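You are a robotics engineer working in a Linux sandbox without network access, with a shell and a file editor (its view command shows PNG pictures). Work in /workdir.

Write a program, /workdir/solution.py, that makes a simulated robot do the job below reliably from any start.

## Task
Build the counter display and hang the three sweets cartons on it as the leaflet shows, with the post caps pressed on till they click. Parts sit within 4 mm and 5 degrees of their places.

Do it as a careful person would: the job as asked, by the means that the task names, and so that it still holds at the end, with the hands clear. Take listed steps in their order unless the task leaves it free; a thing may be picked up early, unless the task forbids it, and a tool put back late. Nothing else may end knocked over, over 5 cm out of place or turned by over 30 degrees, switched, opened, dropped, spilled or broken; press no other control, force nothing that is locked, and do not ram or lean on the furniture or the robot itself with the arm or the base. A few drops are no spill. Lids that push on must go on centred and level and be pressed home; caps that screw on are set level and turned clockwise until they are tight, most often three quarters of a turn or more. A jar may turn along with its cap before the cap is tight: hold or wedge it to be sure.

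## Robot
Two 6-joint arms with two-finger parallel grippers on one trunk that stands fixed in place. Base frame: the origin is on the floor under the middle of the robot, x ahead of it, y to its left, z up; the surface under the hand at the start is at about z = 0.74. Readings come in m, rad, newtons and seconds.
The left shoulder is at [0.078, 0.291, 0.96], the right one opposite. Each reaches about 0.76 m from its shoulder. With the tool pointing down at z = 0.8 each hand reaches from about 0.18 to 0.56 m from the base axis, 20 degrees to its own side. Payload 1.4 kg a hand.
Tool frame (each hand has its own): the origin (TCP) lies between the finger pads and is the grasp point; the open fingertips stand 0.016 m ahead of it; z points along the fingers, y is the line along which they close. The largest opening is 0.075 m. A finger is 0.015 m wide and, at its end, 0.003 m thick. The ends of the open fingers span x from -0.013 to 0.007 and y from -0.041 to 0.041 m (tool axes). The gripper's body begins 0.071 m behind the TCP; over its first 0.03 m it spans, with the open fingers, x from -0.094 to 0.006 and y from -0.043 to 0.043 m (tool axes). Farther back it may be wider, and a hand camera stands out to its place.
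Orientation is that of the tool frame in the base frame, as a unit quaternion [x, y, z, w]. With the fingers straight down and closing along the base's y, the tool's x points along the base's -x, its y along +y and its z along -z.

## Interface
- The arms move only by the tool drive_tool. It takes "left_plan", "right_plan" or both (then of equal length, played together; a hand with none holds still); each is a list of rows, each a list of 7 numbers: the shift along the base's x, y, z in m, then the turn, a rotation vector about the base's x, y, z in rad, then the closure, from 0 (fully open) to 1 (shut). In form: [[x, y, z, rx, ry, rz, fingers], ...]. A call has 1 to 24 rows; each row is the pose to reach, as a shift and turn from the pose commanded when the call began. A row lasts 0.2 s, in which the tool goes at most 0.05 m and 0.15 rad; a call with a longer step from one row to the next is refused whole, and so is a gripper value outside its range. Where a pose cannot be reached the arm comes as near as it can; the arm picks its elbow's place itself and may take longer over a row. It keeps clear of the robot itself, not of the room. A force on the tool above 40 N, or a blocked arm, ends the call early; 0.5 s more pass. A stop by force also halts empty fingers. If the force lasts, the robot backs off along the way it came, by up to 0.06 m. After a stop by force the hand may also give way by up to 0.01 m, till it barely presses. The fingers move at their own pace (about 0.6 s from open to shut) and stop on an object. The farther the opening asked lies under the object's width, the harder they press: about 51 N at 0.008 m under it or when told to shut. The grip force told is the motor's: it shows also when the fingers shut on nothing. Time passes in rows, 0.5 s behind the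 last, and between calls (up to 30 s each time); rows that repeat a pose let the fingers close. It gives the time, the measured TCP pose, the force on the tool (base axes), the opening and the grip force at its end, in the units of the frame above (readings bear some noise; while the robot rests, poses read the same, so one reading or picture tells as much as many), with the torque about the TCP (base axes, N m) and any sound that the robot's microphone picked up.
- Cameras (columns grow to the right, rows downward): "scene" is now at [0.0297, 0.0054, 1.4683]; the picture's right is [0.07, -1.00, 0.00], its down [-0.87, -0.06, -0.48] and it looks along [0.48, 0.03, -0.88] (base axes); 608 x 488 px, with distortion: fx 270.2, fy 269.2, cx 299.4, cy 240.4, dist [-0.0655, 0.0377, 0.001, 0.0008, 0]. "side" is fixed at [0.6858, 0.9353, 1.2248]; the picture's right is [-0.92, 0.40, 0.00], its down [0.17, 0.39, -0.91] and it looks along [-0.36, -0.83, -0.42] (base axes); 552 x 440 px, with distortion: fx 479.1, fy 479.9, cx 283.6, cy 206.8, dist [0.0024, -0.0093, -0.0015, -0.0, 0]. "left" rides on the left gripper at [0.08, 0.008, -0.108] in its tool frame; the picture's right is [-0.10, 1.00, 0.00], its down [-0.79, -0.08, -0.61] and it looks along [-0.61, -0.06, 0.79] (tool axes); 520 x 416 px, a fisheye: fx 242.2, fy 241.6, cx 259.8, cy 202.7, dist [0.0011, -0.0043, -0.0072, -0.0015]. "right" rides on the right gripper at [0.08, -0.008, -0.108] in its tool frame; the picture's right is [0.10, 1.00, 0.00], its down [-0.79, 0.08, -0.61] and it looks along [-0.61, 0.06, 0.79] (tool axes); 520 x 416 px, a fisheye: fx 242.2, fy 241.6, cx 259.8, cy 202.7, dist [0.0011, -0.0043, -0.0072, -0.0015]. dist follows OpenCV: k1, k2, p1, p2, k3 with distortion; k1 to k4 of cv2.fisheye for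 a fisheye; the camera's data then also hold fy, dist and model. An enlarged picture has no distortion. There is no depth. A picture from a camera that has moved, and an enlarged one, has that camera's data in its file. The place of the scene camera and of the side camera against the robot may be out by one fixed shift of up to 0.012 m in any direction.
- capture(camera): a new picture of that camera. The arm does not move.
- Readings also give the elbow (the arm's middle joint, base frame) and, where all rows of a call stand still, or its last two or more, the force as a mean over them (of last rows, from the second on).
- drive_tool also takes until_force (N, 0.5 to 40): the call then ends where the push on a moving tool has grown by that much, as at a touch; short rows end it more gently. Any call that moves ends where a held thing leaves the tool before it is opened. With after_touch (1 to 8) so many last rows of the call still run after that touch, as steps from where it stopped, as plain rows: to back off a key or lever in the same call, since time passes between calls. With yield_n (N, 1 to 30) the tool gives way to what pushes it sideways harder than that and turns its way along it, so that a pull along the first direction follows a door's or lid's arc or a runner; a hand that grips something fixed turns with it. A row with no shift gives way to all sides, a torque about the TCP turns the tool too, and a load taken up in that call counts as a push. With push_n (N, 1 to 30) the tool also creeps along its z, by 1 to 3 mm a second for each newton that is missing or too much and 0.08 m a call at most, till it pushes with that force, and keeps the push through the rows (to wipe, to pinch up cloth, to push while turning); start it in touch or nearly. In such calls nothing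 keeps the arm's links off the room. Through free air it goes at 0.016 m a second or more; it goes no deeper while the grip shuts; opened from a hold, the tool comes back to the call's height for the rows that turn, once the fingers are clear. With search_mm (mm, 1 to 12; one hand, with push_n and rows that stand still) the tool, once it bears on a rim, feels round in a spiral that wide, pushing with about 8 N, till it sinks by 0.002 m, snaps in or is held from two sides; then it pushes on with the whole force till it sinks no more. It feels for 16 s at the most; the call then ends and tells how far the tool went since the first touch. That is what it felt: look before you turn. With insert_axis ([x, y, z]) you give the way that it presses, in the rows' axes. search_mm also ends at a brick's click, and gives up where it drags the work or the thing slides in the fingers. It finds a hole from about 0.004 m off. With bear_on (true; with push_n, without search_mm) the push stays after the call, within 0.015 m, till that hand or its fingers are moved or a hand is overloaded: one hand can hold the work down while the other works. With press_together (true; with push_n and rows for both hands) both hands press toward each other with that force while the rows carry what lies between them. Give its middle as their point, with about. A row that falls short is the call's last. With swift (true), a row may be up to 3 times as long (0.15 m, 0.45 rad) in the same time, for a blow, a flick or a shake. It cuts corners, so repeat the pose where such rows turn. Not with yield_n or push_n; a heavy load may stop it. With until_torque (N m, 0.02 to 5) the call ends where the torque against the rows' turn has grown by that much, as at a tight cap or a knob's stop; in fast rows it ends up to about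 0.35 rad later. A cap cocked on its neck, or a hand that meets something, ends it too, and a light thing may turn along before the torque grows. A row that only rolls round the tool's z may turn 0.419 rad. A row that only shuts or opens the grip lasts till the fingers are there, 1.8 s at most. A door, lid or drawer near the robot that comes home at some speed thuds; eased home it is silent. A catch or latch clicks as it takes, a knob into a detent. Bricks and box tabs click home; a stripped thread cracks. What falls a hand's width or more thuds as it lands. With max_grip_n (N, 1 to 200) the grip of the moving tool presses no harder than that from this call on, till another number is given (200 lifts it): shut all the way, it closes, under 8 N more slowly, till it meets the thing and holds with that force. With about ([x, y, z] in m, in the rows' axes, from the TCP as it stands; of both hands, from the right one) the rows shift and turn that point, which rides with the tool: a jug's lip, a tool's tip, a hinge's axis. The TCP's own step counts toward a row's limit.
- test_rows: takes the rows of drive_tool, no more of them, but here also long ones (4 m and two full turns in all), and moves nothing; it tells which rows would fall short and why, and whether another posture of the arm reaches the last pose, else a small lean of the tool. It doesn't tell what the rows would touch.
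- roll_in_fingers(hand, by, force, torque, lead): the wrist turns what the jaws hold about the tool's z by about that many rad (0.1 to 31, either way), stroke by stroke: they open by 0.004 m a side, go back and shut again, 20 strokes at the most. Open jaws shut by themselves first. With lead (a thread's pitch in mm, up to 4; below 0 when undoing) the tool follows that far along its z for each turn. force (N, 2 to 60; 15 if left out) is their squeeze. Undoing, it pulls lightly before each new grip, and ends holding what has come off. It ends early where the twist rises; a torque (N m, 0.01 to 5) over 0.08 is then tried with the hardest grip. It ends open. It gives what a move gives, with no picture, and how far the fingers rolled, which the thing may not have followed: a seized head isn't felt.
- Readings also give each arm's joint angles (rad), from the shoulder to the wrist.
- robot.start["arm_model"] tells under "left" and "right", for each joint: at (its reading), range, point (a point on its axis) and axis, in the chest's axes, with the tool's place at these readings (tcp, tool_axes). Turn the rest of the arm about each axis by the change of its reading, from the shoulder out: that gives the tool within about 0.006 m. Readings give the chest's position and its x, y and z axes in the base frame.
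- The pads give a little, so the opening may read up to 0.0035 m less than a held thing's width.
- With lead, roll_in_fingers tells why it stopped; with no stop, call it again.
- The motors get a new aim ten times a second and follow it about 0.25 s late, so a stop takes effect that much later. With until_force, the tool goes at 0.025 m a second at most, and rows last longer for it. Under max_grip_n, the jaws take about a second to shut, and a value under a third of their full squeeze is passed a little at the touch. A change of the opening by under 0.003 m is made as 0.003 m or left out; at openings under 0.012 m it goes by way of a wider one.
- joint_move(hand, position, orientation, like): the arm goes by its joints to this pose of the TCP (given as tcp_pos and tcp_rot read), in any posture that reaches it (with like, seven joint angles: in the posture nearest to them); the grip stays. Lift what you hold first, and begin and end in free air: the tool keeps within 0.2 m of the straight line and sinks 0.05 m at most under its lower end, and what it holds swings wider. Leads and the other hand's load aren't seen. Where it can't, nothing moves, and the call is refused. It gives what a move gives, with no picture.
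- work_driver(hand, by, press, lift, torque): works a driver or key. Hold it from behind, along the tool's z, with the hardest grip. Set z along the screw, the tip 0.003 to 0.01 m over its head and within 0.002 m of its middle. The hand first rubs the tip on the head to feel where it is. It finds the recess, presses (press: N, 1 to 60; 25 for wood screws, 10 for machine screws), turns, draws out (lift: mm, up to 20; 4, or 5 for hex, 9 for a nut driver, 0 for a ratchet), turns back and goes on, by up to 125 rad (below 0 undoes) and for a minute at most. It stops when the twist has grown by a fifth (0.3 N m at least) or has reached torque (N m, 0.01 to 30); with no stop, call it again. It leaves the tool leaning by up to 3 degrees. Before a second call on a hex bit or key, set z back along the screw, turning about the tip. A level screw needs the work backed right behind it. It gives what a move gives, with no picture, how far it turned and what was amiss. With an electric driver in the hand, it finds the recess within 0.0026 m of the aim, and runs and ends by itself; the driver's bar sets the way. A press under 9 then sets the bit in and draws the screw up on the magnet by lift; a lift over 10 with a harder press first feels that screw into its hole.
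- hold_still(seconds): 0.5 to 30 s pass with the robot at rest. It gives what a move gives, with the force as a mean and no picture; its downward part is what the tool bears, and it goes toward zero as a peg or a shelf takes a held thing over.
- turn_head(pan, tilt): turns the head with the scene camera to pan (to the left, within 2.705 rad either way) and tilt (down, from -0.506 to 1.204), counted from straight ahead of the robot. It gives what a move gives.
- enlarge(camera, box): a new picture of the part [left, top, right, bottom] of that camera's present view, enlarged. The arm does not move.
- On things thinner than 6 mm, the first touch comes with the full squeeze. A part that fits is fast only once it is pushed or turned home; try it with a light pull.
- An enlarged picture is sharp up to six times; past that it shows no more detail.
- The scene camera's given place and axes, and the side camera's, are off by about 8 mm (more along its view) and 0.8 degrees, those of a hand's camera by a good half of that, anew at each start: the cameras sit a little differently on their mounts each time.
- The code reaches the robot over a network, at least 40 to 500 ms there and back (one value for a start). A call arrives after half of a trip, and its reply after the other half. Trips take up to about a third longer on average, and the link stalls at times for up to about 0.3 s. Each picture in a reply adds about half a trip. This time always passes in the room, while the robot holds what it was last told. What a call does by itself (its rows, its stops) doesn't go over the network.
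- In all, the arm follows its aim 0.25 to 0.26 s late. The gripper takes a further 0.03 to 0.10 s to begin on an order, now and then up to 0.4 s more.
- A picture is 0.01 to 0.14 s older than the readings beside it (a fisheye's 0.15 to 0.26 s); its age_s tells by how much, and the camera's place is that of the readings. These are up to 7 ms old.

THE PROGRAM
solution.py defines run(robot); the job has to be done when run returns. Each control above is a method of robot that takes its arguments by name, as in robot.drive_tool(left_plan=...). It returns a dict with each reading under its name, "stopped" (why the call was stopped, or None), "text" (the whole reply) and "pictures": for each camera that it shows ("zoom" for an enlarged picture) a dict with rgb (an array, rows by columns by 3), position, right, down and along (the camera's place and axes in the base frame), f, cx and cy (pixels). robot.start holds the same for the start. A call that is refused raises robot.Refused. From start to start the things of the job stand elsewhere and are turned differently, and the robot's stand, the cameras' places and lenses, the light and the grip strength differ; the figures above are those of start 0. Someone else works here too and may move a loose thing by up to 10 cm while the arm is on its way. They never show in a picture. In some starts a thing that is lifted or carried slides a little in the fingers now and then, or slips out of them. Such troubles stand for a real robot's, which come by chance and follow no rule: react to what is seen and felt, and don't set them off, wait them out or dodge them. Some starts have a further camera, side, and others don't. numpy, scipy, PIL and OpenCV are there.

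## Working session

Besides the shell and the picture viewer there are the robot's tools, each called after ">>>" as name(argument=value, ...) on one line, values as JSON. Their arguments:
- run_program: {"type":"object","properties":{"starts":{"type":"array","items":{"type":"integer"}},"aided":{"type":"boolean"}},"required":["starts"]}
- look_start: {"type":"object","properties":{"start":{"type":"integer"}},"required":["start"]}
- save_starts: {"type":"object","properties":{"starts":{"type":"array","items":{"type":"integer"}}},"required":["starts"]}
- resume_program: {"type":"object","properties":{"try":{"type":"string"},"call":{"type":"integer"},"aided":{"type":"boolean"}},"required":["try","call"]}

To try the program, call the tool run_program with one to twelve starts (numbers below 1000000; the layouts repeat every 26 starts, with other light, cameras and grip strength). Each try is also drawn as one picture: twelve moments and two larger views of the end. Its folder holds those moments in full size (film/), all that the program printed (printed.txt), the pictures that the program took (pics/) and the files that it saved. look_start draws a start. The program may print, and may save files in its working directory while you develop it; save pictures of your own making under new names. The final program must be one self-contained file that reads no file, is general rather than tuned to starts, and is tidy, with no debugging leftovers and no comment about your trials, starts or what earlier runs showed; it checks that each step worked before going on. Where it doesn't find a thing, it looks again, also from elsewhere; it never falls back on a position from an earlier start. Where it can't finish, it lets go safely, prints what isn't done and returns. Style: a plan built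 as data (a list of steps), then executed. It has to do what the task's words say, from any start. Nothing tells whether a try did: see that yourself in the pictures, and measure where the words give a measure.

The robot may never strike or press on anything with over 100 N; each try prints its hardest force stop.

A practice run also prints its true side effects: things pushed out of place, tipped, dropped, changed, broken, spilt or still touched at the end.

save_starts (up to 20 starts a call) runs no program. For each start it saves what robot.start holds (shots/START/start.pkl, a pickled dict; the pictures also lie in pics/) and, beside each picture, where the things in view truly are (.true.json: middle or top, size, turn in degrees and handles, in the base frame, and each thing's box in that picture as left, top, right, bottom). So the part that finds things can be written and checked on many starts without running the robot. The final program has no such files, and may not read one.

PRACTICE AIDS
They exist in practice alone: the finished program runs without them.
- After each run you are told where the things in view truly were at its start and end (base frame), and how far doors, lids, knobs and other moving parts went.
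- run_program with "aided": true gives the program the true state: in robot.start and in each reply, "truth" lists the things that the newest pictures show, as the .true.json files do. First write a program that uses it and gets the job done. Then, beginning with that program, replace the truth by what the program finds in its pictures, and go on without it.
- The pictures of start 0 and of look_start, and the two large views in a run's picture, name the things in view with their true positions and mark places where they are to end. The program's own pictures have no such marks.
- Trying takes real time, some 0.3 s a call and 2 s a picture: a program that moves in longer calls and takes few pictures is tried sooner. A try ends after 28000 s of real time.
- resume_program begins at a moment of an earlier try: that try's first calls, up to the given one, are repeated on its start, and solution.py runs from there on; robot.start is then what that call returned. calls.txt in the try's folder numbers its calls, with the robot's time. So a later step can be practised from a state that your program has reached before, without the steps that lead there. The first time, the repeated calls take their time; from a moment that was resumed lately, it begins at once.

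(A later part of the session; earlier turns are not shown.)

```bash
cd /workdir; cat src/d_vision.py src/e_finding.py
```

```text
from c_planning import *  # DEV


# ---------------------------------------------------------------- pictures and edge fitting

class Picture:
    def __init__(self, data):
        self.rgb = data["rgb"]
        self.size = np.array(self.rgb.shape[1::-1])
        self.focal = np.array([data["f"], data.get("fy", data["f"])])
        self.middle = np.array([data["cx"], data["cy"]]) - 0.5
        self.model, self.dist = data.get("model"), np.array(data.get("dist", [0.0] * 5))
        axes = np.array([data["right"], data["down"], data["along"]]).T
        self.told = pose(data["position"], Rotation.from_matrix(axes).as_matrix())
        self.smooth = cv2.GaussianBlur(np.sqrt(self.rgb.astype(np.float32) + 4), (0, 0), 0.7)

    def project(self, P):
        """Pixels of points in the camera's frame."""
        k = self.dist
        if self.model == "fisheye":
            r = np.hypot(P[..., 0], P[..., 1]) + 1e-12
            t = np.minimum(np.arctan2(r, P[..., 2]), 1.3)
            xy = P[..., :2] * (t * np.polyval([*k[::-1], 1], t * t) / r)[..., None]
        else:
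            xy = P[..., :2] / np.maximum(P[..., 2:], 1e-3)
            x, y = xy[..., 0], xy[..., 1]
            r2 = np.minimum(x * x + y * y, 3)
            xy = xy * np.polyval([k[4], k[1], k[0], 1], r2)[..., None] + np.stack(
                [2 * k[2] * x * y + k[3] * (r2 + 2 * x * x), k[2] * (r2 + 2 * y * y) + 2 * k[3] * x * y], -1)
        return xy * self.focal + self.middle

    def rays(self, uv):
        K = np.array([[self.focal[0], 0, self.middle[0]], [0, self.focal[1], self.middle[1]], [0, 0, 1]])
        undistort = cv2.fisheye.undistortPoints if self.model == "fisheye" else cv2.undistortPoints
        xy = undistort(np.asarray(uv, float).reshape(-1, 1, 2), K, self.dist).reshape(-1, 2)
        return unit(np.c_[xy, np.ones(len(xy))])

    def shows(self, P, border=3):
        uv = self.project(P)
        inside = (P[..., 2] > 0.02) & (uv > border).all(-1) & (uv < self.size - 1 - border).all(-1)
        return inside & (norm(uv - self.middle, axis=-1) < 0.47 * self.size[0] - border) if self.model == "fisheye" else inside


def edge_pieces(pic, camera, shapes, poses, chunk=14, most=10):
    """Short visible pieces of the shapes' edges: the shape's index, the middle and half the piece in its frame."""
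    owner = np.concatenate([np.full(len(s.edges), k) for k, s in enumerate(shapes)])
    edges, radii = np.concatenate([s.edges for s in shapes]), np.concatenate([s.radii for s in shapes])
    seen, n = apply((inv(camera) @ poses)[owner], edges), 24
    P = seen[:, :1] + ((np.arange(n) + 0.5) / n)[:, None] * (seen[:, 1:] - seen[:, :1])
    inside = pic.shows(P, -20)
    length = (norm(np.gradient(pic.project(P), axis=1), axis=-1) * inside).sum(1)
    count = np.where(length < 4, 0, np.clip(length // chunk, 1, most)).astype(int)
    first, last = inside.argmax(1) / n, 1 - inside[:, ::-1].argmax(1) / n
    e = np.repeat(np.arange(len(edges)), count)
    share = ((last - first)[e] / count[e])[:, None]
    index = (np.arange(len(e)) - np.repeat(np.cumsum(count) - count, count))[:, None]
    along = edges[e, 1] - edges[e, 0]
    middle, half = edges[e, 0] + (first[e, None] + (index + 0.5) * share) * along, 0.4 * share * along
    middle += radii[e, None] * unit(np.cross(along, middle - (inv(poses) @ camera)[owner[e], :3, 3]))
    P = apply(poses[owner[e]], np.stack([middle - half, middle, middle + half], 1))
    ok = pic.shows(apply(inv(camera), P)).all(1)
    ok[ok] = ~hidden(P[ok].reshape(-1, 3), camera[:3, 3], planes_of(zip(shapes, poses))).reshape(-1, 3).any(1)
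    return owner[e][ok], middle[ok], half[ok]


def edge_hits(pic, uv, along, reach):
    """The five clearest steps of colour across each edge piece: their offsets in pixels and their strengths."""
    across = unit(along) @ [[0, 1], [-1, 0]]
    along = along * np.minimum(1, 12 / norm(along, axis=1, keepdims=True))
    offsets = np.arange(-(n := int(min(reach.max(), 70)) + 3), n + 1)
    grid = (uv[:, None, None] + offsets[:, None] * across[:, None, None]
            + np.linspace(-1, 1, 7)[:, None, None] * along[:, None, None]).astype(np.float32).reshape(-1, len(offsets), 2)
    colour = cv2.remap(pic.smooth, grid, None, cv2.INTER_LINEAR, borderMode=cv2.BORDER_REPLICATE).reshape(len(uv), 7, -1, 3)
    slope = colour[:, :, 2:] - colour[:, :, :-2]
    step, noise = norm(slope.mean(1), axis=-1), norm(slope.std(1), axis=-1)
    before, peak, after = step[:, :-2], step[:, 1:-1], step[:, 2:]
    offset = offsets[2:-2] + 0.5 * (after - before) / np.maximum(2 * peak - before - after, 1e-6)
    strength = (peak - 0.8 * noise[:, 1:-1] - 0.05).clip(0)
    strength = np.where((peak > before) & (peak >= after) & (np.abs(offset) < reach[:, None]), strength / (strength + 0.35), 0)
    best = np.argsort(-strength * np.exp(-0.5 * (offset / reach[:, None]) ** 2), axis=1)[:, :5]
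    return np.take_along_axis(offset, best, 1), np.take_along_axis(strength, best, 1)


def guesses(J, offset, strength, prior, sigma, order, width=200):
    """Beam search over which step belongs to which edge piece; gives the likeliest changes of the unknowns."""
    x, P, score = np.zeros((1, J.shape[1])), prior[None], np.zeros(1)
    for i in order:
        gain = P @ J[i]
        variance = gain @ J[i] + sigma[i] ** 2
        miss = offset[i] - (x @ J[i])[:, None]
        likely = np.log((strength[i] + 1e-9) * 14 / np.sqrt(variance)[:, None]) - 0.5 * miss**2 / variance[:, None]
        total = (score[:, None] + np.c_[likely, np.full(len(x), -1.0)]).ravel()
        keep = np.argsort(-total)[:width]
        keep = keep[total[keep] > total.max() - 15]
        h, c = np.divmod(keep, miss.shape[1] + 1)
        K = gain[h] / variance[h, None] * (c < miss.shape[1])[:, None]
        x = x[h] + K * miss[h, c.clip(0, miss.shape[1] - 1), None]
        P, score = P[h] - K[:, :, None] * gain[h, None], total[keep]
    return x


def refine(J, offset, strength, weight, x0, x, sigma):
    """Robust least squares from many first guesses x at once: the best, its information, each piece's match."""
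    for k in (3, 2, 1.4, 1, 1, 1):
        w = strength * np.exp(-0.5 * ((offset - (x @ J.T)[..., None]) / (k * sigma[:, None])) ** 2)
        total, match = w.sum(2), w.max(2)
        trust = total / (total + 0.08) * np.sqrt(match) / (k * sigma) ** 2
        H = weight + (J.T * trust[:, None]) @ J
        x = np.linalg.solve(H, ((trust * (w * offset).sum(2) / (total + 1e-12)) @ J - weight @ x0)[..., None])[..., 0]
    best = (np.log1p(8 * match).sum(1) - 0.5 * (((x + x0) @ weight) * (x + x0)).sum(1)).argmax()
    return x[best], H[best], match[best]


@dataclass
class Fit:
    x: np.ndarray
    information: np.ndarray
    owner: np.ndarray   # for each edge piece, the shape that it belongs to
    match: np.ndarray   # and how well the picture agrees with it

    def quality(self, k):
        match = self.match[self.owner == k]
        return match.sum() / (len(match) + 3)


def fit_edges(pics, shapes, place, prior, rounds=3, slack=0.0003):
    """Finds the unknowns x for which the edges fit the pictures. place(x) gives the cameras' and the shapes' poses."""
    n, eps, rng = len(prior), 1e-5, np.random.default_rng(0)
    weight, spread = np.linalg.inv(prior), prior
    fit = Fit(np.zeros(n), weight, np.zeros(0), np.zeros(0))
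    for k in range(rounds):
        cameras, poses = (np.array(a) for a in zip(*[place(fit.x + d) for d in eps * np.eye(n + 1, n, -1)]))
        data = []
        for c, pic in enumerate(pics):
            owner, middle, half = edge_pieces(pic, cameras[0, c], shapes, poses[0])
            if not len(owner):
                continue
            T = (inv(cameras[:, c, None]) @ poses)[:, owner]
            P = apply(T, middle[:, None])[:, :, 0]
            uv = pic.project(P)
            along = pic.project(apply(T[0], (middle + half)[:, None])[:, 0]) - uv[0]
            J = ((uv[1:] - uv[0]) * (unit(along) @ [[0, 1], [-1, 0]])).sum(2).T / eps
            sigma = np.hypot(0.5, slack * pic.focal[0] / norm(P[0], axis=1))
            reach = 3 * np.sqrt(((J @ spread) * J).sum(1) + sigma**2) + 1.5
            data.append((J, *edge_hits(pic, uv[0], along, reach), sigma, owner))
        if not data:
            break
        J, offset, strength, sigma, owner = (np.concatenate(d) for d in zip(*data))
        starts = [np.zeros((1, n))]
        for _ in range(3 if k == 0 else 0):
            good = rng.permutation(np.flatnonzero(strength.max(1) > 0.3))
            rank = np.array([(owner[good[:i]] == owner[g]).sum() for i, g in enumerate(good)])
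            starts.append(guesses(J, offset, strength, prior, 2 * sigma, good[np.argsort(rank, kind="stable")[:80]])[::12])
        change, information, match = refine(J, offset, strength, weight, fit.x, np.vstack(starts), sigma)
        fit = Fit(fit.x + change, information, owner, match)
        spread = 30 * np.linalg.inv(information) + prior * (0.02 if k == 0 else 0.002)
    return fit


# ---------------------------------------------------------------- calibration

class Calibration:
    """Learns from the hand camera how an arm's readings differ from its true pose.

    Unknowns: the shoulder's place (6), joint offsets (6), the camera's seat (6), the joints' sag per N m (6).
    """

    def __init__(self, arm, told_mount):
        self.arm, self.told_base, self.told_mount = arm, arm.base, told_mount
        self.x = np.r_[np.zeros(18), np.array([0, 0.03, 0.1, 0.25, 0.4, 0]) * DEG]
        self.cov = np.diag(np.r_[sigmas(9, 0.8), 0.015, 0.015, 0.015, 0.04, 0.03, 0.04, sigmas(4, 0.4),
                                 np.array([0.001, 0.03, 0.08, 0.15, 0.2, 0.001]) * DEG] ** 2)
        self.learn(np.zeros(24))

    def learn(self, change):
        self.x = self.x + change
        self.arm.base = self.told_base @ twist(self.x[:6])
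        self.arm.offset = self.bend(np.array([0, 0.6, 1.3, 0.8, np.pi / 2, 0]))

    @property
    def mount(self):
        return twist(self.x[12:18]) @ self.told_mount

    def bend(self, read):
        return self.x[6:12] + self.x[18:] * gravity_load(self.arm.side, read)

    def true_joints(self, read):
        return read + self.bend(read)

    def read_joints(self, q):
        return q - self.bend(q - self.arm.offset)

    def tool(self, read):
        return self.arm.frames(self.true_joints(read))[-1]

    def expect(self, read):
        """The camera's pose at these readings, how it changes with the unknowns, and the scatter beyond them."""
        x = self.x + 1e-5 * np.eye(31, 24, -1)
        q = read + 1e-5 * np.eye(31, 6, -25) + x[:, 6:12] + x[:, 18:] * gravity_load(self.arm.side, read)
        C = self.told_base @ twist(x[:, :6]) @ links(self.arm.side, q)[-1] @ twist(x[:, 12:18]) @ self.told_mount
        J = untwist(inv(C[0]) @ C[1:]).T / 1e-5
        return C[0], J[:, :24], J[:, 24:] @ J[:, 24:].T * 0.0015**2 + np.diag(sigmas(0.4, 0.06) ** 2)

    def update(self, J, scatter, prior, found, cov):
        """Takes in a camera pose that was fitted under this prior."""
        information = (np.linalg.inv(cov) - np.linalg.inv(prior)) / 3
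        pull = np.linalg.solve(cov, found) / 3
        soften = np.linalg.inv(np.eye(6) + information @ scatter)
        self.cov = np.linalg.inv(np.linalg.inv(self.cov) + J.T @ soften @ information @ J)
        self.learn(self.cov @ J.T @ soften @ pull)
from d_vision import *  # DEV


# ---------------------------------------------------------------- finding loose things

# How much a pixel has a colour, from its log ratios red/green and blue/green and its log brightness, all against the mat's.
COLOURS = {
    "red": lambda r, b, light: ramp(r, 0.65, 0.85) * ramp(b, -0.75, -0.55),
    "pink": lambda r, b, light: ramp(r, 0.22, 0.34) * ramp(r, 1.1, 0.85) * ramp(b, -0.08, 0.02),
    "yellow": lambda r, b, light: ramp(-b, 0.45, 0.6) * ramp(-b / r.clip(0.1), 2.05, 2.45),
    "blue": lambda r, b, light: ramp(b - r, 0.12, 0.22) * ramp(light, -1.1, -0.9),
    "black": lambda r, b, light: ramp(light, -0.3, -0.7) * ramp(np.abs(r), 0.25, 0.15) * ramp(b, -0.3, -0.15),
    "metal": lambda r, b, light: ramp(light, 0.1, 0.3) * ramp(np.hypot(r, b), 0.25, 0.15),
    "white": lambda r, b, light: ramp(light, 0.05, 0.2) * ramp(np.hypot(r, b), 0.2, 0.1),
}


def find_foot(pic):
    """The kit's rough pose, from the one dark rectangle of the foot's size that has lighter mat all round."""
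    x, y = np.meshgrid(np.arange(150, 850, 5), np.arange(-550, 550, 5), indexing="ij")
    uv = pic.project(apply(inv(pic.told), np.stack([x, y, np.full_like(x, MAT_Z + 5)], -1) * MM)).astype(np.float32)
    light = np.log(cv2.remap(pic.smooth, uv, None, cv2.INTER_LINEAR, borderMode=cv2.BORDER_REPLICATE)[..., 1])
    found = []
    for yaw in range(-20, 21, 4):
        u, v = rot(Z, -yaw * DEG)[:2, :2] @ np.mgrid[-150:151:5, -210:211:5].reshape(2, -1)
        beyond = np.maximum(np.abs(u) - 65, np.abs(v) - 150).reshape(61, 85)
        inner, outer = (-20 < beyond) & (beyond < 0), (0 < beyond) & (beyond < 20)
        contrast = cv2.filter2D(light, -1, outer / outer.sum() - inner / inner.sum())
        found.append((contrast.max(), x.flat[contrast.argmax()], y.flat[contrast.argmax()], yaw))
    _, x, y, yaw = max(found)
    return at(x, y, MAT_Z) @ turn(Z, yaw)


class View:
    """A picture with its camera's true pose, the arms' bodies at that time, and its colours against the mat's."""

    def __init__(self, pic, camera, arms, mat):
        self.pic, self.camera, self.eye, self.arms = pic, camera, camera[:3, 3], arms
        level = np.log(cv2.GaussianBlur(pic.rgb.astype(np.float32), (0, 0), 0.9) * 100 / mat + 3) - np.log(103)
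        self.colours = level[..., 0] - level[..., 1], level[..., 2] - level[..., 1], level[..., 1]

    def mask(self, colour):
        return COLOURS[colour](*self.colours).astype(np.float32)

    def ground(self, uv, z):
        rays = self.pic.rays(uv) @ self.camera[:3, :3].T
        return self.eye + rays * (z - self.eye[2]) / np.minimum(rays[:, 2:], -0.05)

    def covered(self, P, bodies):
        return hidden(P, self.eye, planes_of(bodies), -1.5 * MM) | hidden(P, self.eye, planes_of(self.arms), -8 * MM)

    def spots(self, part, bodies):
        """Middles of the patches of the part's colour that no known body explains and that are about its size."""
        mask = self.mask(part.colour)[::2, ::2] > 0.6
        uv = np.argwhere(mask)[:, ::-1] * 2
        if not len(uv):
            return []
        P = self.ground(uv, 0.003)
        keep = (P[:, :2] > np.array([TABLE_X[0], TABLE_Y[0] - 60]) * MM).all(1) & (P[:, :2] < np.array([TABLE_X[1], TABLE_Y[1]]) * MM).all(1)
        keep &= self.pic.shows(apply(inv(self.camera), P))
        keep[keep] = ~self.covered(P[keep], bodies)
        mask[mask] = keep
        _, _, stats, middles = cv2.connectedComponentsWithStats(cv2.morphologyEx(mask.astype(np.uint8), cv2.MORPH_OPEN, np.ones((2, 2))))
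        if len(middles) < 2:
            return []
        size = np.sort(np.ptp(part.shape.corners, axis=0))
        P = self.ground(2 * middles[1:], size[0] / 2)
        share = stats[1:, 4] * (2 * norm(P - self.eye, axis=1) / self.pic.focal[0]) ** 2 / (size[1] * size[2])
        return [(min(s, 1 / s), p) for s, p in zip(share, P) if 0.12 < s < 5]

    def patch(self, part, middle, radius, bodies, n=56):
        """A small straight view of a place: the projection into it, and how each pixel speaks for the part being there."""
        along = unit(middle - self.eye)
        right = unit(np.cross(self.camera[:3, 1], along))
        frame, distance = pose(self.eye, np.array([right, np.cross(along, right), along]).T), norm(middle - self.eye)
        focal = n / 2 * distance / radius
        v, u = (np.mgrid[:n, :n].reshape(2, -1) - (n - 1) / 2) / focal
        P = apply(frame, np.c_[u, v, np.ones(n * n)] * distance)
        seen = apply(inv(self.camera), P)
        uv = self.pic.project(seen).astype(np.float32).reshape(n, n, 2)
        vote = 2 * cv2.remap(self.mask(part.colour), uv, None, cv2.INTER_LINEAR).ravel() - 1
        floor = self.ground(uv, 0.003)
        front = np.where(P[:, 2:] > floor[:, 2:], P, floor)
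        valid = self.pic.shows(seen) & ~self.covered(front, bodies) & ~((vote > -0.4) & self.covered(floor, bodies))
        return np.array([[focal, 0, (n - 1) / 2], [0, focal, (n - 1) / 2], [0, 0, 1]]) @ inv(frame)[:3], (vote * valid).reshape(n, n)


def mat_colour(pic, camera, bodies):
    P = np.stack(np.meshgrid(np.linspace(*MAT_X, 14)[1:-1], np.linspace(*MAT_Y, 30)[1:-1], 1), -1).reshape(-1, 3) * MM
    P = P[pic.shows(apply(inv(camera), P)) & ~hidden(P, camera[:3, 3], planes_of(bodies))]
    u, v = pic.project(apply(inv(camera), P)).round().astype(int).T
    return np.median(pic.rgb[v, u], axis=0) if len(P) >= 15 else None


@functools.cache
def stable_turns(shape):
    """The turns that lay a shape on each face that it can rest on."""
    hull, turns, done = ConvexHull(shape.corners), [], []
    middle = shape.points.mean(0)
    for plane in hull.equations:
        foot = middle - (plane @ np.append(middle, 1)) * plane[:3]
        if (hull.equations @ np.append(foot, 1)).max() < 1e-6 and all(plane[:3] @ d < 0.999 for d in done):
            done.append(plane[:3])
            turns.append(Rotation.align_vectors([-Z], [plane[:3]])[0].as_matrix())
    return np.array(turns)


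def outlines(shape, M, size):
    """Masks of the shape as each of the projections M draws it."""
    masks = np.zeros((len(M), *size), np.uint8)
    for hull in shape.hulls:
        corners = np.swapaxes(M[..., :3] @ hull.T + M[..., 3:], 1, 2)
        for mask, uv in zip(masks, np.ascontiguousarray(16 * corners[..., :2] / corners[..., 2:], np.int32)):
            cv2.fillConvexPoly(mask, cv2.convexHull(uv), 1, cv2.LINE_8, 4)
    return masks


def outline_votes(shape, T, patches):
    """For each pose, how much of the colour in the patches its outline takes in, less what it covers wrongly."""
    total = sum((outlines(shape, projection @ T, vote.shape) * vote).sum((1, 2)) for projection, vote in patches)
    return total / (1 + sum(vote.clip(0).sum() for _, vote in patches))


def outline_poses(shape, middle, patches):
    """The resting poses whose outlines fit best, a few for each face, with their votes."""
    rng, found = np.random.default_rng(4), []
    for face in stable_turns(shape):
        x = np.r_[middle[:2], 0, 0, 0] + rng.normal(size=(120, 5)) * [0.3 * shape.radius, 0.3 * shape.radius, 10, 0, 0]
        for k, spread in enumerate((1, 0.7, 0.45, 0.3, 0.2, 0)):
            T = dropped(shape, x[:, :2], Rotation.from_rotvec(x[:, 3:] @ np.eye(2, 3)).as_matrix() @ rot(Z, x[:, 2]) @ face)
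            votes = outline_votes(shape, T, patches) - 0.12 * norm(x[:, 3:], axis=1)
            order = np.argsort(-votes)
            if k == 2 and found and votes.max() < max(v for v, _ in found) - 0.25:
                break
            best = order[np.unique((x[order, 2] % (2 * np.pi) // (np.pi / 4)).astype(int), return_index=True)[1]]
            best = best[np.argsort(-votes[best])][:(8, 6, 4, 4, 4, 4)[k]]
            result = list(zip(votes[best], T[best]))
            noise = rng.normal(size=(60, 5)) * [0.15 * shape.radius, 0.15 * shape.radius, 0.3, 0.3, 0.3] * spread
            noise[::2, 3:] = 0
            x = np.vstack([x[best], np.resize(x[best], (60, 5)) + noise])
        found += result
    return sorted(found, key=lambda f: -f[0])


def same_pose(part, A, B, shift, angle):
    """Whether two poses put the part, or the part turned so that it looks the same, in one place."""
    centre = pose(part.shape.centre)
    steps = np.array([step_between(A @ same @ centre, B @ centre) for same in SAME[part.kind]])
    return ((norm(steps[:, :3], axis=1) < shift) & (norm(steps[:, 3:], axis=1) < angle)).any()


def fit_part(part, T, views, bodies, spread):
    """Fits the part's edges, starting from pose T, with this spread in the kit's axes. Gives the pose and its match."""
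    bodies = bodies + views[-1].arms
    shapes, poses = [part.shape] + [shape.bare() for shape, _ in bodies], [place for _, place in bodies]
    centre = pose(apply(T, part.shape.centre))

    def place(x):
        return [v.camera for v in views], np.array([centre @ twist(x) @ inv(centre) @ T] + poses)

    fit = fit_edges([v.pic for v in views], shapes, place, np.diag(spread**2), slack=0.0005)
    return place(fit.x)[1][0], fit.quality(0)


def laid_flat(shape, T):
    """The nearest pose in which the shape rests on a face, if there is one near."""
    downs = -stable_turns(shape)[:, 2] @ T[:3, :3].T
    down = downs[downs[:, 2].argmin()]
    if down[2] < -np.cos(12 * DEG):
        return dropped(shape, apply(T, shape.centre)[None, :2], Rotation.align_vectors([-Z], [down])[0].as_matrix() @ T[:3, :3])[0]


def best_views(part, middle, views, bodies):
    """Up to three views from different places that show most of the part's colour at a spot, and their patches."""
    radius = 1.7 * part.shape.radius
    patches = [(v, v.patch(part, middle, radius, bodies)) for v in views if v.pic.shows(apply(inv(v.camera), middle[None]))[0]]
    patches.sort(key=lambda p: -p[1][1].clip(0).sum() * np.sqrt(p[0].pic.focal[0] / norm(p[0].eye - middle)))
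    patches = [p for k, p in enumerate(patches) if all(norm(p[0].eye - q[0].eye) > 0.03 for q in patches[:k])][:3]
    return [v for v, _ in patches], [p for _, p in patches]


def confirm(part, T, views, bodies):
    """How well the pictures agree with the part being at about pose T, and its pose there."""
    views, patches = best_views(part, apply(T, part.shape.centre), views, bodies)
    if not views:
        return 0, None
    T, match = fit_part(part, T, views, bodies, sigmas(2.5, 2))
    DEBUG.append((outline_votes(part.shape, T[None], patches)[0], match, 0, 0, T, views))  # DEV
    return match * (0.7 if part.colour == "metal" else outline_votes(part.shape, T[None], patches)[0]), T


def identify(part, middle, views, bodies):
    """How well the pictures agree with the part lying at a spot, and its pose there."""
    views, patches = best_views(part, middle, views, bodies)
    if not views:
        return 0, None
    options = []
    for vote, T in outline_poses(part.shape, middle, patches):
        if vote > 0.35 and len(options) < 8 and (not options or vote > options[0][0] - 0.12) and not any(
                same_pose(part, T, other, 0.01, 0.4) for _, other in options):
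            options.append((vote, T))
    options = [T for _, T in options] + ([] if part.pose is None else [part.pose])
    found = [(0, None)]
    for start in options:
        for T, spread, odds in ((laid_flat(part.shape, start), sigmas((3, 3, 0.5), (0.7, 0.7, 6)), 1), (start, sigmas(2, 6), 0.9)):
            if T is not None:
                T, match = fit_part(part, T, views, bodies, spread)
                vote = outline_votes(part.shape, T[None], patches)[0]
                found.append((odds * vote * match, T))
                DEBUG.append((odds * vote, match, 0, 0, T, views))  # DEV
    return max(found, key=lambda f: f[0])


DEBUG = []  # DEV


def search(part, views, bodies):
    """How well the pictures agree with the likeliest pose of a part that may lie anywhere, and that pose."""
    spots = sorted((s for v in views for s in v.spots(part, bodies)), key=lambda s: -s[0])
    spots = [p for k, (_, p) in enumerate(spots) if all(norm(p - q) > 0.6 * part.shape.radius for _, q in spots[:k])]
    best = (0, None)
    for middle in spots[:8]:
        best = max(best, identify(part, middle, views, bodies), key=lambda f: f[0])
        if best[0] > 0.3:
            break
    return best
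```

```bash
cd /workdir; cat dev/tracing.py; cat dev/k3.py dev/st.py dev/sum.sh dev/main_resume.py; python3 dev/k3.py 'runs/017*' 260 | head -12
```

```text
import sys,os,time,pickle,copy
from draw import *
NAMES={'post':'grooved post','plain':'plain pegboard','notched':'notched pegboard','sign':'header sign','hook':'display hook','cap':'post cap','carton':'sweets carton','foot':'stand foot'}
class Trace:
    def __init__(s): s.n=0;s.k=0;s.t0=time.time();s.truth=[];s.K=None;s.f=None;s.t=0
    def say(s,*a):
        if s.f is None: s.f=open('trace.txt','a',buffering=1)
        print('[%d %.0f/%.0f]'%(s.n,s.t,time.time()-s.t0),*a,file=s.f)
    def call(s,rig,control,args,reply):
        s.n+=1;s.t=reply.get('time_s',s.t)
        with open('replies.pkl','ab') as f: pickle.dump((s.n,control,args,{k:v for k,v in reply.items() if k!='pictures'},{c:{k:v for k,v in d.items() if k!='rgb'} for c,d in reply.get('pictures',{}).items()}),f)
        if reply.get('truth'):
            s.truth=reply['truth']
            if s.K is None:
                c=[t['centre'] for t in s.truth if t['name']=='plain pegboard']
                if c: s.K=pose([c[0][0]+.03,c[0][1]-.315,.749])
        if control=='drive_tool':
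            h='left' if 'left_plan' in args else 'right';o={k:v for k,v in args.items() if 'plan' not in k}
            snd=[l for l in reply['text'].split('\n') if 'sound' in l.lower() or 'heard' in l.lower()]
            snd+=[l[:150] for l in reply['text'].split('\n') if 'out of reach' in l]
            if o or reply['stopped'] or snd: s.say('   drive',h,len(args[h+'_plan']),o,'F',reply[h+'_force'],'w',reply[h+'_width'],reply[h+'_finger_force'],reply['stopped'] or '',*snd)
    def drove(s,hand,postures,options):
        s.last=step_between(hand.arm.frames(postures[-1])[-1],hand.arm.frames(hand.joints)[-1])
        s.say('      miss',hand.name[0],len(postures),(s.last[:3]*1000).round(1).tolist(),(s.last[3:]/DEG).round(1).tolist(),'dq',((hand.joints-postures[-1])/DEG).round(2).tolist())
    def err(s,part):
        if s.K is None or part.pose is None: return ''
        c=apply(part.pose,part.shape.centre+([0,0,0] if part.kind!='foot' else [0,0,-.0016]))
        ts=[t for t in s.truth if NAMES[part.kind] in t['name'] and 'tilt' in t]
        if not ts: return ''
        t=min(ts,key=lambda t:norm(apply(inv(s.K),t['centre'])-c))
        yaw=(np.arctan2(part.pose[1,1],part.pose[0,1])/DEG-t['yaw']+90)%180-90
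        return 'ERR%s yaw%.0f tilt %.0f/%d'%((1000*(c-apply(inv(s.K),t['centre']))).round(1).tolist(),yaw,np.arccos(part.pose[2,2].clip(-1,1))/DEG,t['tilt'])
    def look(s,rig,hand,pics,cameras,shapes,poses,found,fit,doubts,quality):
        s.k+=1;sd=np.sqrt(np.diag(np.linalg.inv(fit.information)))
        u=np.array([1e3]*3+[57.3]*3);f=lambda v:'['+' '.join('%.1f'%a for a in v*u)+']'
        out='look%03d %s m%.2f/%d cam%s'%(s.k,hand.name[0],fit.match.mean() if len(fit.match) else 0,len(fit.match),f(fit.x[:6]))
        for k,p in enumerate(doubts): out+=' | %s q%.2f d%s %s'%(p.kind,quality[p],f(fit.x[12+6*k:18+6*k]),s.err(p))
        s.say(out);os.makedirs('looks',exist_ok=True)
        tile([overlay(p,c,shapes,found,1,range(len(doubts)),text='%d'%s.k) for p,c in zip(pics,cameras)],len(pics),'looks/%03d.jpg'%s.k)
        light=[]
        for p in pics: q=copy.copy(p);q.smooth=None;light.append(q)
        pickle.dump(dict(pics=light,cameras=cameras,poses=poses,found=found,kinds=[p.kind for p in doubts],doubts=list(doubts.values()),hand=hand.index,read=hand.read,tool=hand.tool,width=hand.reading('width'),
            world=[(p.kind,p.pose,p.seat and p.seat.name,p.colour) for p in rig.world.parts],truth=s.truth,K=s.K,mat=rig.mat,mount=hand.calibration.mount,joints=[h.joints for h in rig.hands],bases=[h.arm.base for h in rig.hands],kit=rig.world.kit),open('looks/%03d.pkl'%s.k,'wb'))
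    def found(s,job,part,score=None,views=()):
        import e_finding
        s.say('found',part.name,None if part.pose is None else (1000*apply(part.pose,part.shape.centre)).round().tolist(),s.err(part),' '.join('%.2f*%.2f(t%.0f)'%(*d[:2],np.arccos(d[4][2,2])/DEG) for d in sorted(e_finding.DEBUG,key=lambda d:-d[0]*d[1])[:3]))
        best=sorted(e_finding.DEBUG,key=lambda d:-d[0]*d[1])[:1]
        for d in best:
            os.makedirs('looks',exist_ok=True);s.k+=1
            tile([overlay(v.pic,v.camera,[part.shape],[d[4]],1,[0],text='%d'%s.k) for v in d[5]],len(d[5]),'looks/%03d.jpg'%s.k)
        e_finding.DEBUG.clear()
    def leg(s,job,part,leg):
        if leg is None: return s.say('leg',part.name,None)
        g=leg.grasp;s.say('leg',part.name,'%.1f'%leg.cost,HANDS[g.hand],'at',(1000*g.tool[:3,3]).round().tolist(),'z',g.tool[:3,2].round(2).tolist(),'w%.0f'%(g.width*1000),'->',leg.seat.name,(1000*leg.seat.pose[:3,3]).round().tolist())
    def save(s,job,name):
        robot=job.rig.robot;job.rig.robot=None;reply=job.rig.reply;job.rig.reply=None
        pickle.dump((job,s.K,s.n),open('state_%s.pkl'%name,'wb'));job.rig.robot=robot;job.rig.reply=reply;s.say('STATE',name,'call',s.n)
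    def load(s,robot,path):
        job,s.K,s.n=pickle.load(open(path,'rb'));job.rig.robot=robot;job.rig.reply=robot.start;return job
TRACE=Trace()
import sys,pickle,re,glob
def replies(run):
    with open(run+'/replies.pkl','rb') as f:
        while True:
            try: yield pickle.load(f)
            except EOFError: return
for run in sorted(glob.glob('/workdir/runs/%s'%sys.argv[1])):
    try:
        for n,c,a,r,p in replies(run):
            for l in r['text'].split('\n'):
                if 'reach' in l or 'short' in l or 'meet' in l: print(run[-11:],n,l[:int(sys.argv[2])])
    except FileNotFoundError: pass
import sys,pickle,time;sys.path[:0]=['/workdir/src','/workdir/dev']
from g_job import *
np.set_printoptions(precision=3,suppress=True,linewidth=160)
def state(run,k):
    job=pickle.load(open('/workdir/runs/%s/state_%s.pkl'%(run,k),'rb'))[0]
    if not hasattr(job.world,'failures'): job.world.failures=[]
    return job
#!/bin/bash
# sum.sh GLOB : compact summary of runs
for d in /workdir/runs/$1; do s=${d##*start}; echo "== ${d##*/} layout $((s%26)) last: $(tail -1 $d/trace.txt | cut -d']' -f1)] $(grep -v Setback $d/printed.txt | tr '\n' ' ' | cut -c1-200)"
grep -h "probe\|leg \|entered\|TROUBLE\|gone\|rub end\|seek\|blocker\|out of reach\|stopped in\| None  " $d/trace.txt | sed 's/^\[\([0-9]*\) [^]]*\] */\1 /' | awk '
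$2=="leg"{s=$0; sub(/.*-> /,"",s); sub(/ \[.*/,"",s); k=$3">"s; if(k!=last) printf " | %s %s",$1,k; last=k; next}
$2=="probe"{if($3<6||bad){printf " %s",$3; bad=($3<6)}; next} $2=="entered"{if($3>3.5) printf " E%s",$3; next}
$2=="drive"{ if($0~/out of reach/) printf " <%s REACH>",$1; else printf " <%s STOP>",$1; next}
{printf " <%s>",substr($0,1,80); last=""} END{print ""}'; done
import sys; sys.path[:0]=['/workdir/src','/workdir/dev']
from g_job import *
def run(robot):
    path,last=open('/workdir/dev/resume.txt').read().split()
    job=TRACE.load(robot,'/workdir/runs/'+path);Eyes.survey=lambda self:None
    job.plan=PLAN[:int(last)];job.execute();job.leave()
```

```bash
cd /workdir; python3 dev/k3.py '01[567]*' 330 | head -12; dev/sum.sh '017*' | cut -c1-1500
```

```text
015_start39 471 left hand out of reach, approached as far as the arm can: row 2 (row 2: the arm would meet the robot's body; short by 0.021 m and 0.052 rad)
015_start39 475 left hand out of reach, approached as far as the arm can: row 1 (row 1: the arm would meet the robot's body; short by 0.004 m and 0.0 rad)
015_start39 489 left hand out of reach, approached as far as the arm can: row 23 (row 23: the arm would meet the robot's body; short by 0.026 m and 0.105 rad)
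015_start39 490 left hand out of reach, approached as far as the arm can: row 1 (row 1: the arm would meet the robot's body; short by 0.003 m and 0.017 rad)
015_start39 494 left hand out of reach, approached as far as the arm can: row 9 (row 9: the arm would meet the robot's body; short by 0.004 m and 0.017 rad)
015_start39 499 left hand out of reach, approached as far as the arm can: row 8 (row 8: the arm would meet the robot's body; short by 0.005 m and 0.0 rad)
015_start39 504 left hand out of reach, approached as far as the arm can: row 2 (row 2: the arm would meet the robot's body; short by 0.007 m and 0.017 rad)
015_start39 519 left hand out of reach, approached as far as the arm can: row 1 (row 1: the arm would meet the robot's body; short by 0.006 m and 0.017 rad)
015_start39 522 left hand out of reach, approached as far as the arm can: row 1 (row 1: the arm would meet the robot's body; short by 0.009 m and 0.0 rad)
015_start39 526 left hand out of reach, approached as far as the arm can: row 24 (row 24: the arm would meet the robot's body; short by 0.014 m and 0.052 rad)
015_start39 527 left hand out of reach, approached as far as the arm can: row 1 (row 1: the arm would meet the robot's body; short by 0.017 m and 0.07 rad)
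015_start47 455 left hand out of reach, approached as far as the arm can: row 10 (row 10: the arm would meet the robot's body; short by 0.009 m and 0.0 rad)
== 017_start106 layout 2 last: [808 1210/1884] Not done: the right cap onto its post. Not done: the red carton onto the left hook. Not done: the yellow carton onto the middle hook. Not done: the pink carton onto the right hook. 
 | 30 post>socket 0 1.7 2.1 1.6 2.2 3.1 11.5 <58 rub end 4.1> | 65 post>socket 1 3.2 3.5 3.8 2.6 3.4 3.0 4.1 5.7 5.4 3.3 4.3 4.3 2.8 3.5 2.1 3.3 5.7 3.3 -0.6 -1.0 2.1 2.0 1.7 1.5 <145 TROUBLE the post does not go into place> | 146 post>socket 1 0.6 3.7 2.5 2.9 2.9 2.5 2.8 2.8 2.6 <173 REACH> -2.3 -1.5 -2.6 <181 REACH> -0.9 -1.9 -0.9 <189 REACH> -2.6 -2.1 -3.0 <199 REACH> 1.4 -1.7 -1.4 <206 REACH> 1.7 0.4 0.3 <209 TROUBLE the post does not go into place> | 210 post>air | 228 post>socket 1 10.7 | 246 plain>air | 276 plain>grooves plain -2.5 -0.7 -2.4 0.9 -0.7 -1.5 7.2 <308 rub end 6.0> | 316 notched>grooves notched | 345 hook>air | 376 hook>notch 0 <382 rub end 6.5> | 389 hook>notch 1 | 398 hook>notch 2 | 409 hook>notch 1 <451 rub end 7.8> E5.5 | 467 hook>notch 2 | 490 sign>air | 522 sign>grooves sign -2.7 -3.0 8.4 <532 rub end 4.3> | 539 cap>top 0 <569 blocker pink carton> | 569 pink>table | 591 cap>air | 619 cap>table | 626 cap>top 1 -2.4 -4.5 -3.8 2.8 7.1 -2.7 -2.8 -3.3 -1.8 -2.7 -2.7 -0.8 -0.9 -0.8 3.6 -0.8 -1.1 -0.6 <716 TROUBLE the cap does not go into place> | 717 cap>top 1 2.2 3.8 <731 TROUBLE drive_tool was refused: row 1 steps farther than a row can; nothing > | 732 cap>top 1 <733 TROUBLE the left arm did not get through: None> | 734 cap>top 1 <735 TROUBLE the left arm did not get through: None> | 736 cap>top 1 <737 TROUBLE the left arm did not get through: None> | 738 cap>table <739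 TROUBLE the left arm did not get through: None> | 740 cap>table | 749 cap>top 1 <755 
== 017_start107 layout 3 last: [551 704/989] Not done: the right cap onto its post. Not done: the red carton onto the left hook. Not done: the yellow carton onto the middle hook. Not done: the pink carton onto the right hook. 
 | 30 post>socket 0 5.3 4.9 10.0 | 57 post>socket 1 | 81 plain>air <94 STOP> <94 TROUBLE the plain pegboard slipped out of the left hand> | 106 plain>grooves plain | 175 notched>grooves notched | 205 hook>notch 0 | 229 hook>notch 1 | 252 hook>rail 0 | 279 hook>notch 2 | 302 sign>air | 333 sign>grooves sign | 346 cap>top 0 | 378 cap>top 1 <393 seek in hand 0.82 [ 3.  3.  1. -9. 24. 16.]> | 396 cap>top 1 <397 STOP> <397 TROUBLE the cap slipped out of the right hand> | 409 cap>table | 413 cap>413 leg cap None <413 TROUBLE no way to bring the cap there> <415 gone cap> | 423 cap>top 1 <441 TROUBLE the right hand did not get hold of the cap> <444 gone cap> | 452 cap>table <460 found cap None  0.32*0.16(t4) 0.00*0.15(t90) 0.00*0.15(t87)> <460 TROUBLE the cap is not where it was> <471 gone cap> | 479 cap>table | 482 cap>top 1 | 486 cap>table | 490 cap>top 1 | 494 cap>air | 498 cap>table <501 found cap None  0.00*0.22(t133)> <501 TROUBLE the cap is not where it was> | 511 cap>table <515 found cap None  0.00*0.33(t132)> <515 TROUBLE the cap is not where it was> | 525 cap>table <529 found cap None  0.00*0.33(t123)> <529 TROUBLE the cap is not where it was> | 539 cap>table <550 TROUBLE the right hand did not get hold of the cap>
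== 017_start118 layout 14 last: [932 1826/2294] Not done: the red carton onto the left hook. 
 | 30 cap>table <34 found cap None  -315.90*0.27(t28)> <34 TROUBLE the cap is not where it was> | 44 cap>table | 75 cap>air | 105 cap>table | 112 post>socket 0 <131 rub end 3.7> | 138 post>socket 1 | 160 plain>air | 188 plain>grooves plain | 201 notched>grooves notched | 228 hook>notch 0 <245 STOP> <245 rub end 4.1> | 251 hook>notch 1 <259 TROUBLE the hook is not where it was> | 269 hook>rail 0 | 292 hook>notch 1 | 315 hook>notch 2 1.1 1.1 0.5 11.7 | 350 sign>grooves sign | 380 cap>top 0 5.2 6.4 5.5 | 435 cap>table | 453 cap>top 1 6.7 | 480 red>peg 0 | 505 yellow>peg 1 | 529 pink>table | 543 pink>peg 2 <558 TROUBLE the red carton no longer hangs on its hook> <566 found red carton None  -30.71*0.72(t1)> <568 found red carton None  -36.92*0.66(t1)> <570 found red carton None  -55.70*0.61(t1)> <572 found red carton None  -55.70*0.61(t1)> <574 found red carton None  -55.70*0.61(t1)> <577 found red carton None  -1.44*0.61(t1)> <579 found red carton None  -0.62*0.55(t1)> <581 found red carton None  0.39*0.36(t90) 0.39*0.34(t84) 0.33*0.37(t89)> <583 found red carton None  0.39*0.36(t90) 0.39*0.34(t84) 0.33*0.37(t89)> <593 found red carton None  -31.33*0.72(t1)> <595 found red carton None  -44.85*0.66(t1)> <597 found red carton None  -58.00*0.63(t1)> <599 found red carton None  -58.00*0.63(t1)> <601 found red carton None  -58.00*0.63(t1)> <604 found red carton None  -1.66*0.61(t1)> <606 found red carton None  -0.75*0.54(t1)> <608 found red carton None  0.43*0.29(t90) 0.39*0.30(t106) 
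== 017_start121 layout 17 last: [881 1432/1836] Not done: the red carton onto the left hook. 
 | 30 post>socket 0 <49 rub end 3.6> | 57 post>socket 1 | 80 plain>air | 109 plain>grooves plain -0.8 12.0 <118 rub end 4.1> | 125 notched>grooves notched | 152 hook>notch 0 | 175 hook>notch 1 5.1 9.0 | 196 hook>notch 2 | 216 sign>air | 244 sign>grooves sign | 261 cap>table | 279 cap>top 0 | 284 cap>table | 292 cap>air | 296 cap>top 0 | 301 cap>table | 310 cap>top 0 | 316 cap>table <329 STOP> E17.5 <332 STOP> E16.4 <334 STOP> E16.2 <336 STOP> E15.7 <338 STOP> E14.9 <343 TROUBLE the cap does not get any nearer> | 345 cap>top 0 5.8 | 370 cap>table | 388 cap>top 1 7.5 | 415 red>peg 0 | 436 yellow>peg 1 | 462 pink>table | 482 pink>peg 2 <510 TROUBLE the red carton no longer hangs on its hook> <518 found red carton None  -35.93*0.72(t1)> <520 found red carton None  -35.93*0.72(t1)> <522 found red carton None  -68.38*0.49(t1)> <524 found red carton None  -68.38*0.49(t1)> <526 found red carton None  -68.38*0.49(t1)> <529 found red carton None  -1.82*0.62(t1)> <531 found red carton None  -1.82*0.62(t1)> <533 found red carton None  -1.82*0.62(t1)> <535 found red carton None  -1.82*0.62(t1)> <545 found red carton None  -36.88*0.72(t1)> <547 found red carton None  -36.88*0.71(t1)> <549 found red carton None  -74.51*0.50(t1)> <551 found red carton None  -74.51*0.50(t1)> <553 found red carton None  -74.51*0.50(t1)> <556 found red carton None  -1.85*0.62(t1)> <558 found red carton None  -1.85*0.62(t1)> <560 found red carton None  -1.85*0.62(t1)> <562 found red carton None  -1.85*0.62(t1)> 
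== 017_start123 layout 19 last: [344 449/728] Not done: the left hook into its notch. Not done: the middle hook into its notch. Not done: the right hook into its notch. Not done: the sign into the grooves. Not done: the left cap onto its post. No
 <11 found cap None  0.37*0.16(t60) 0.37*0.15(t64) 0.37*0.14(t65)> | 28 red>table | 48 cap>table | 69 post>socket 0 | 98 post>socket 1 | 124 plain>air | 156 plain>grooves plain | 169 notched>grooves notched | 198 hook>notch 2 1.4 1.2 0.7 <225 REACH> 5.0 4.0 4.5 12.8 | 242 hook>notch 0 <261 rub end 7.7> E5.1 <275 REACH> <288 rub end 7.7> E4.7 <309 REACH> | 317 hook>notch 0 <323 TROUBLE the right hand did not get hold of the hook> | 326 hook>notch 0 <338 TROUBLE no free way for the right arm> | 339 hook>notch 0 <339 TROUBLE no free way for the right arm> | 340 hook>notch 0 <340 TROUBLE no free way for the right arm> | 341 hook>notch 0 <341 TROUBLE no free way for the right arm> | 342 hook>notch 0 <342 TROUBLE no free way for the right arm> | 343 hook>notch 0 <343 TROUBLE no free way for the right arm> | 344 hook>notch 0 <344 TROUBLE no free way for the right arm>
== 017_start125 layout 21 last: [501 633/1025] Not done: the right cap onto its post. Not done: the red carton onto the left hook. Not done: the yellow carton onto the middle hook. Not done: the pink carton onto the right hook. 
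 | 30 post>socket 0 | 54 post>socket 1 | 79 plain>air | 110 plain>grooves plain <119 rub end 4.0> | 126 notched>grooves notched <147 rub end 4.3> | 153 hook>notch 0 | 175 hook>notch 1 | 198 hook>notch 2 <218 rub end 7.9> E7.2 | 231 sign>air | 259 sign>grooves sign | 275 cap>top 0 2.1 2.4 7.3 | 306 cap>top 1 | 311 cap>table | 314 cap>top 1 | 317 cap>table | 323 cap>top 1 <369 REACH> <373 REACH> <374 REACH> <375 REACH> <379 REACH> <380 REACH> <381 REACH> <385 REACH> <386 REACH> <387 REACH> -1.2 -1.2 -1.0 <395 REACH> <396 REACH> <397 REACH> <401 REACH> <402 REACH> <403 REACH> <407 REACH> <408 REACH> <409 REACH> -2.4 -2.3 -2.0 <417 REACH> <418 REACH> <419 REACH> <423 REACH> <424 REACH> <425 REACH> <429 REACH> <430 REACH> <431 REACH> -1.8 -1.6 -2.2 <439 REACH> <440 REACH> <441 REACH> <445 REACH> <446 REACH> <447 REACH> <451 REACH> <452 REACH> <453 REACH> -2.9 -2.3 -2.6 <461 REACH> <462 REACH> <463 REACH> <467 REACH> <468 REACH> <469 REACH> <473 REACH> <474 REACH> <475 REACH> -4.3 -4.0 -4.3 <483 REACH> <484 REACH> <485 REACH> <489 REACH> <490 REACH> <491 REACH> <495 REACH> <496 REACH> <497 REACH> -3.8 -4.3 -4.5 <501 TROUBLE the cap does not go into place>Traceback (most recent call last):
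  File "/workdir/dev/k3.py", line 11, in <module>
    if 'reach' in l or 'short' in l or 'meet' in l: print(run[-11:],n,l[:int(sys.argv[2])])
                                                    ~~~~~^^^^^^^^^^^^^^^^^^^^^^^^^^^^^^^^^^
BrokenPipeError: [Errno 32] Broken pipe
```

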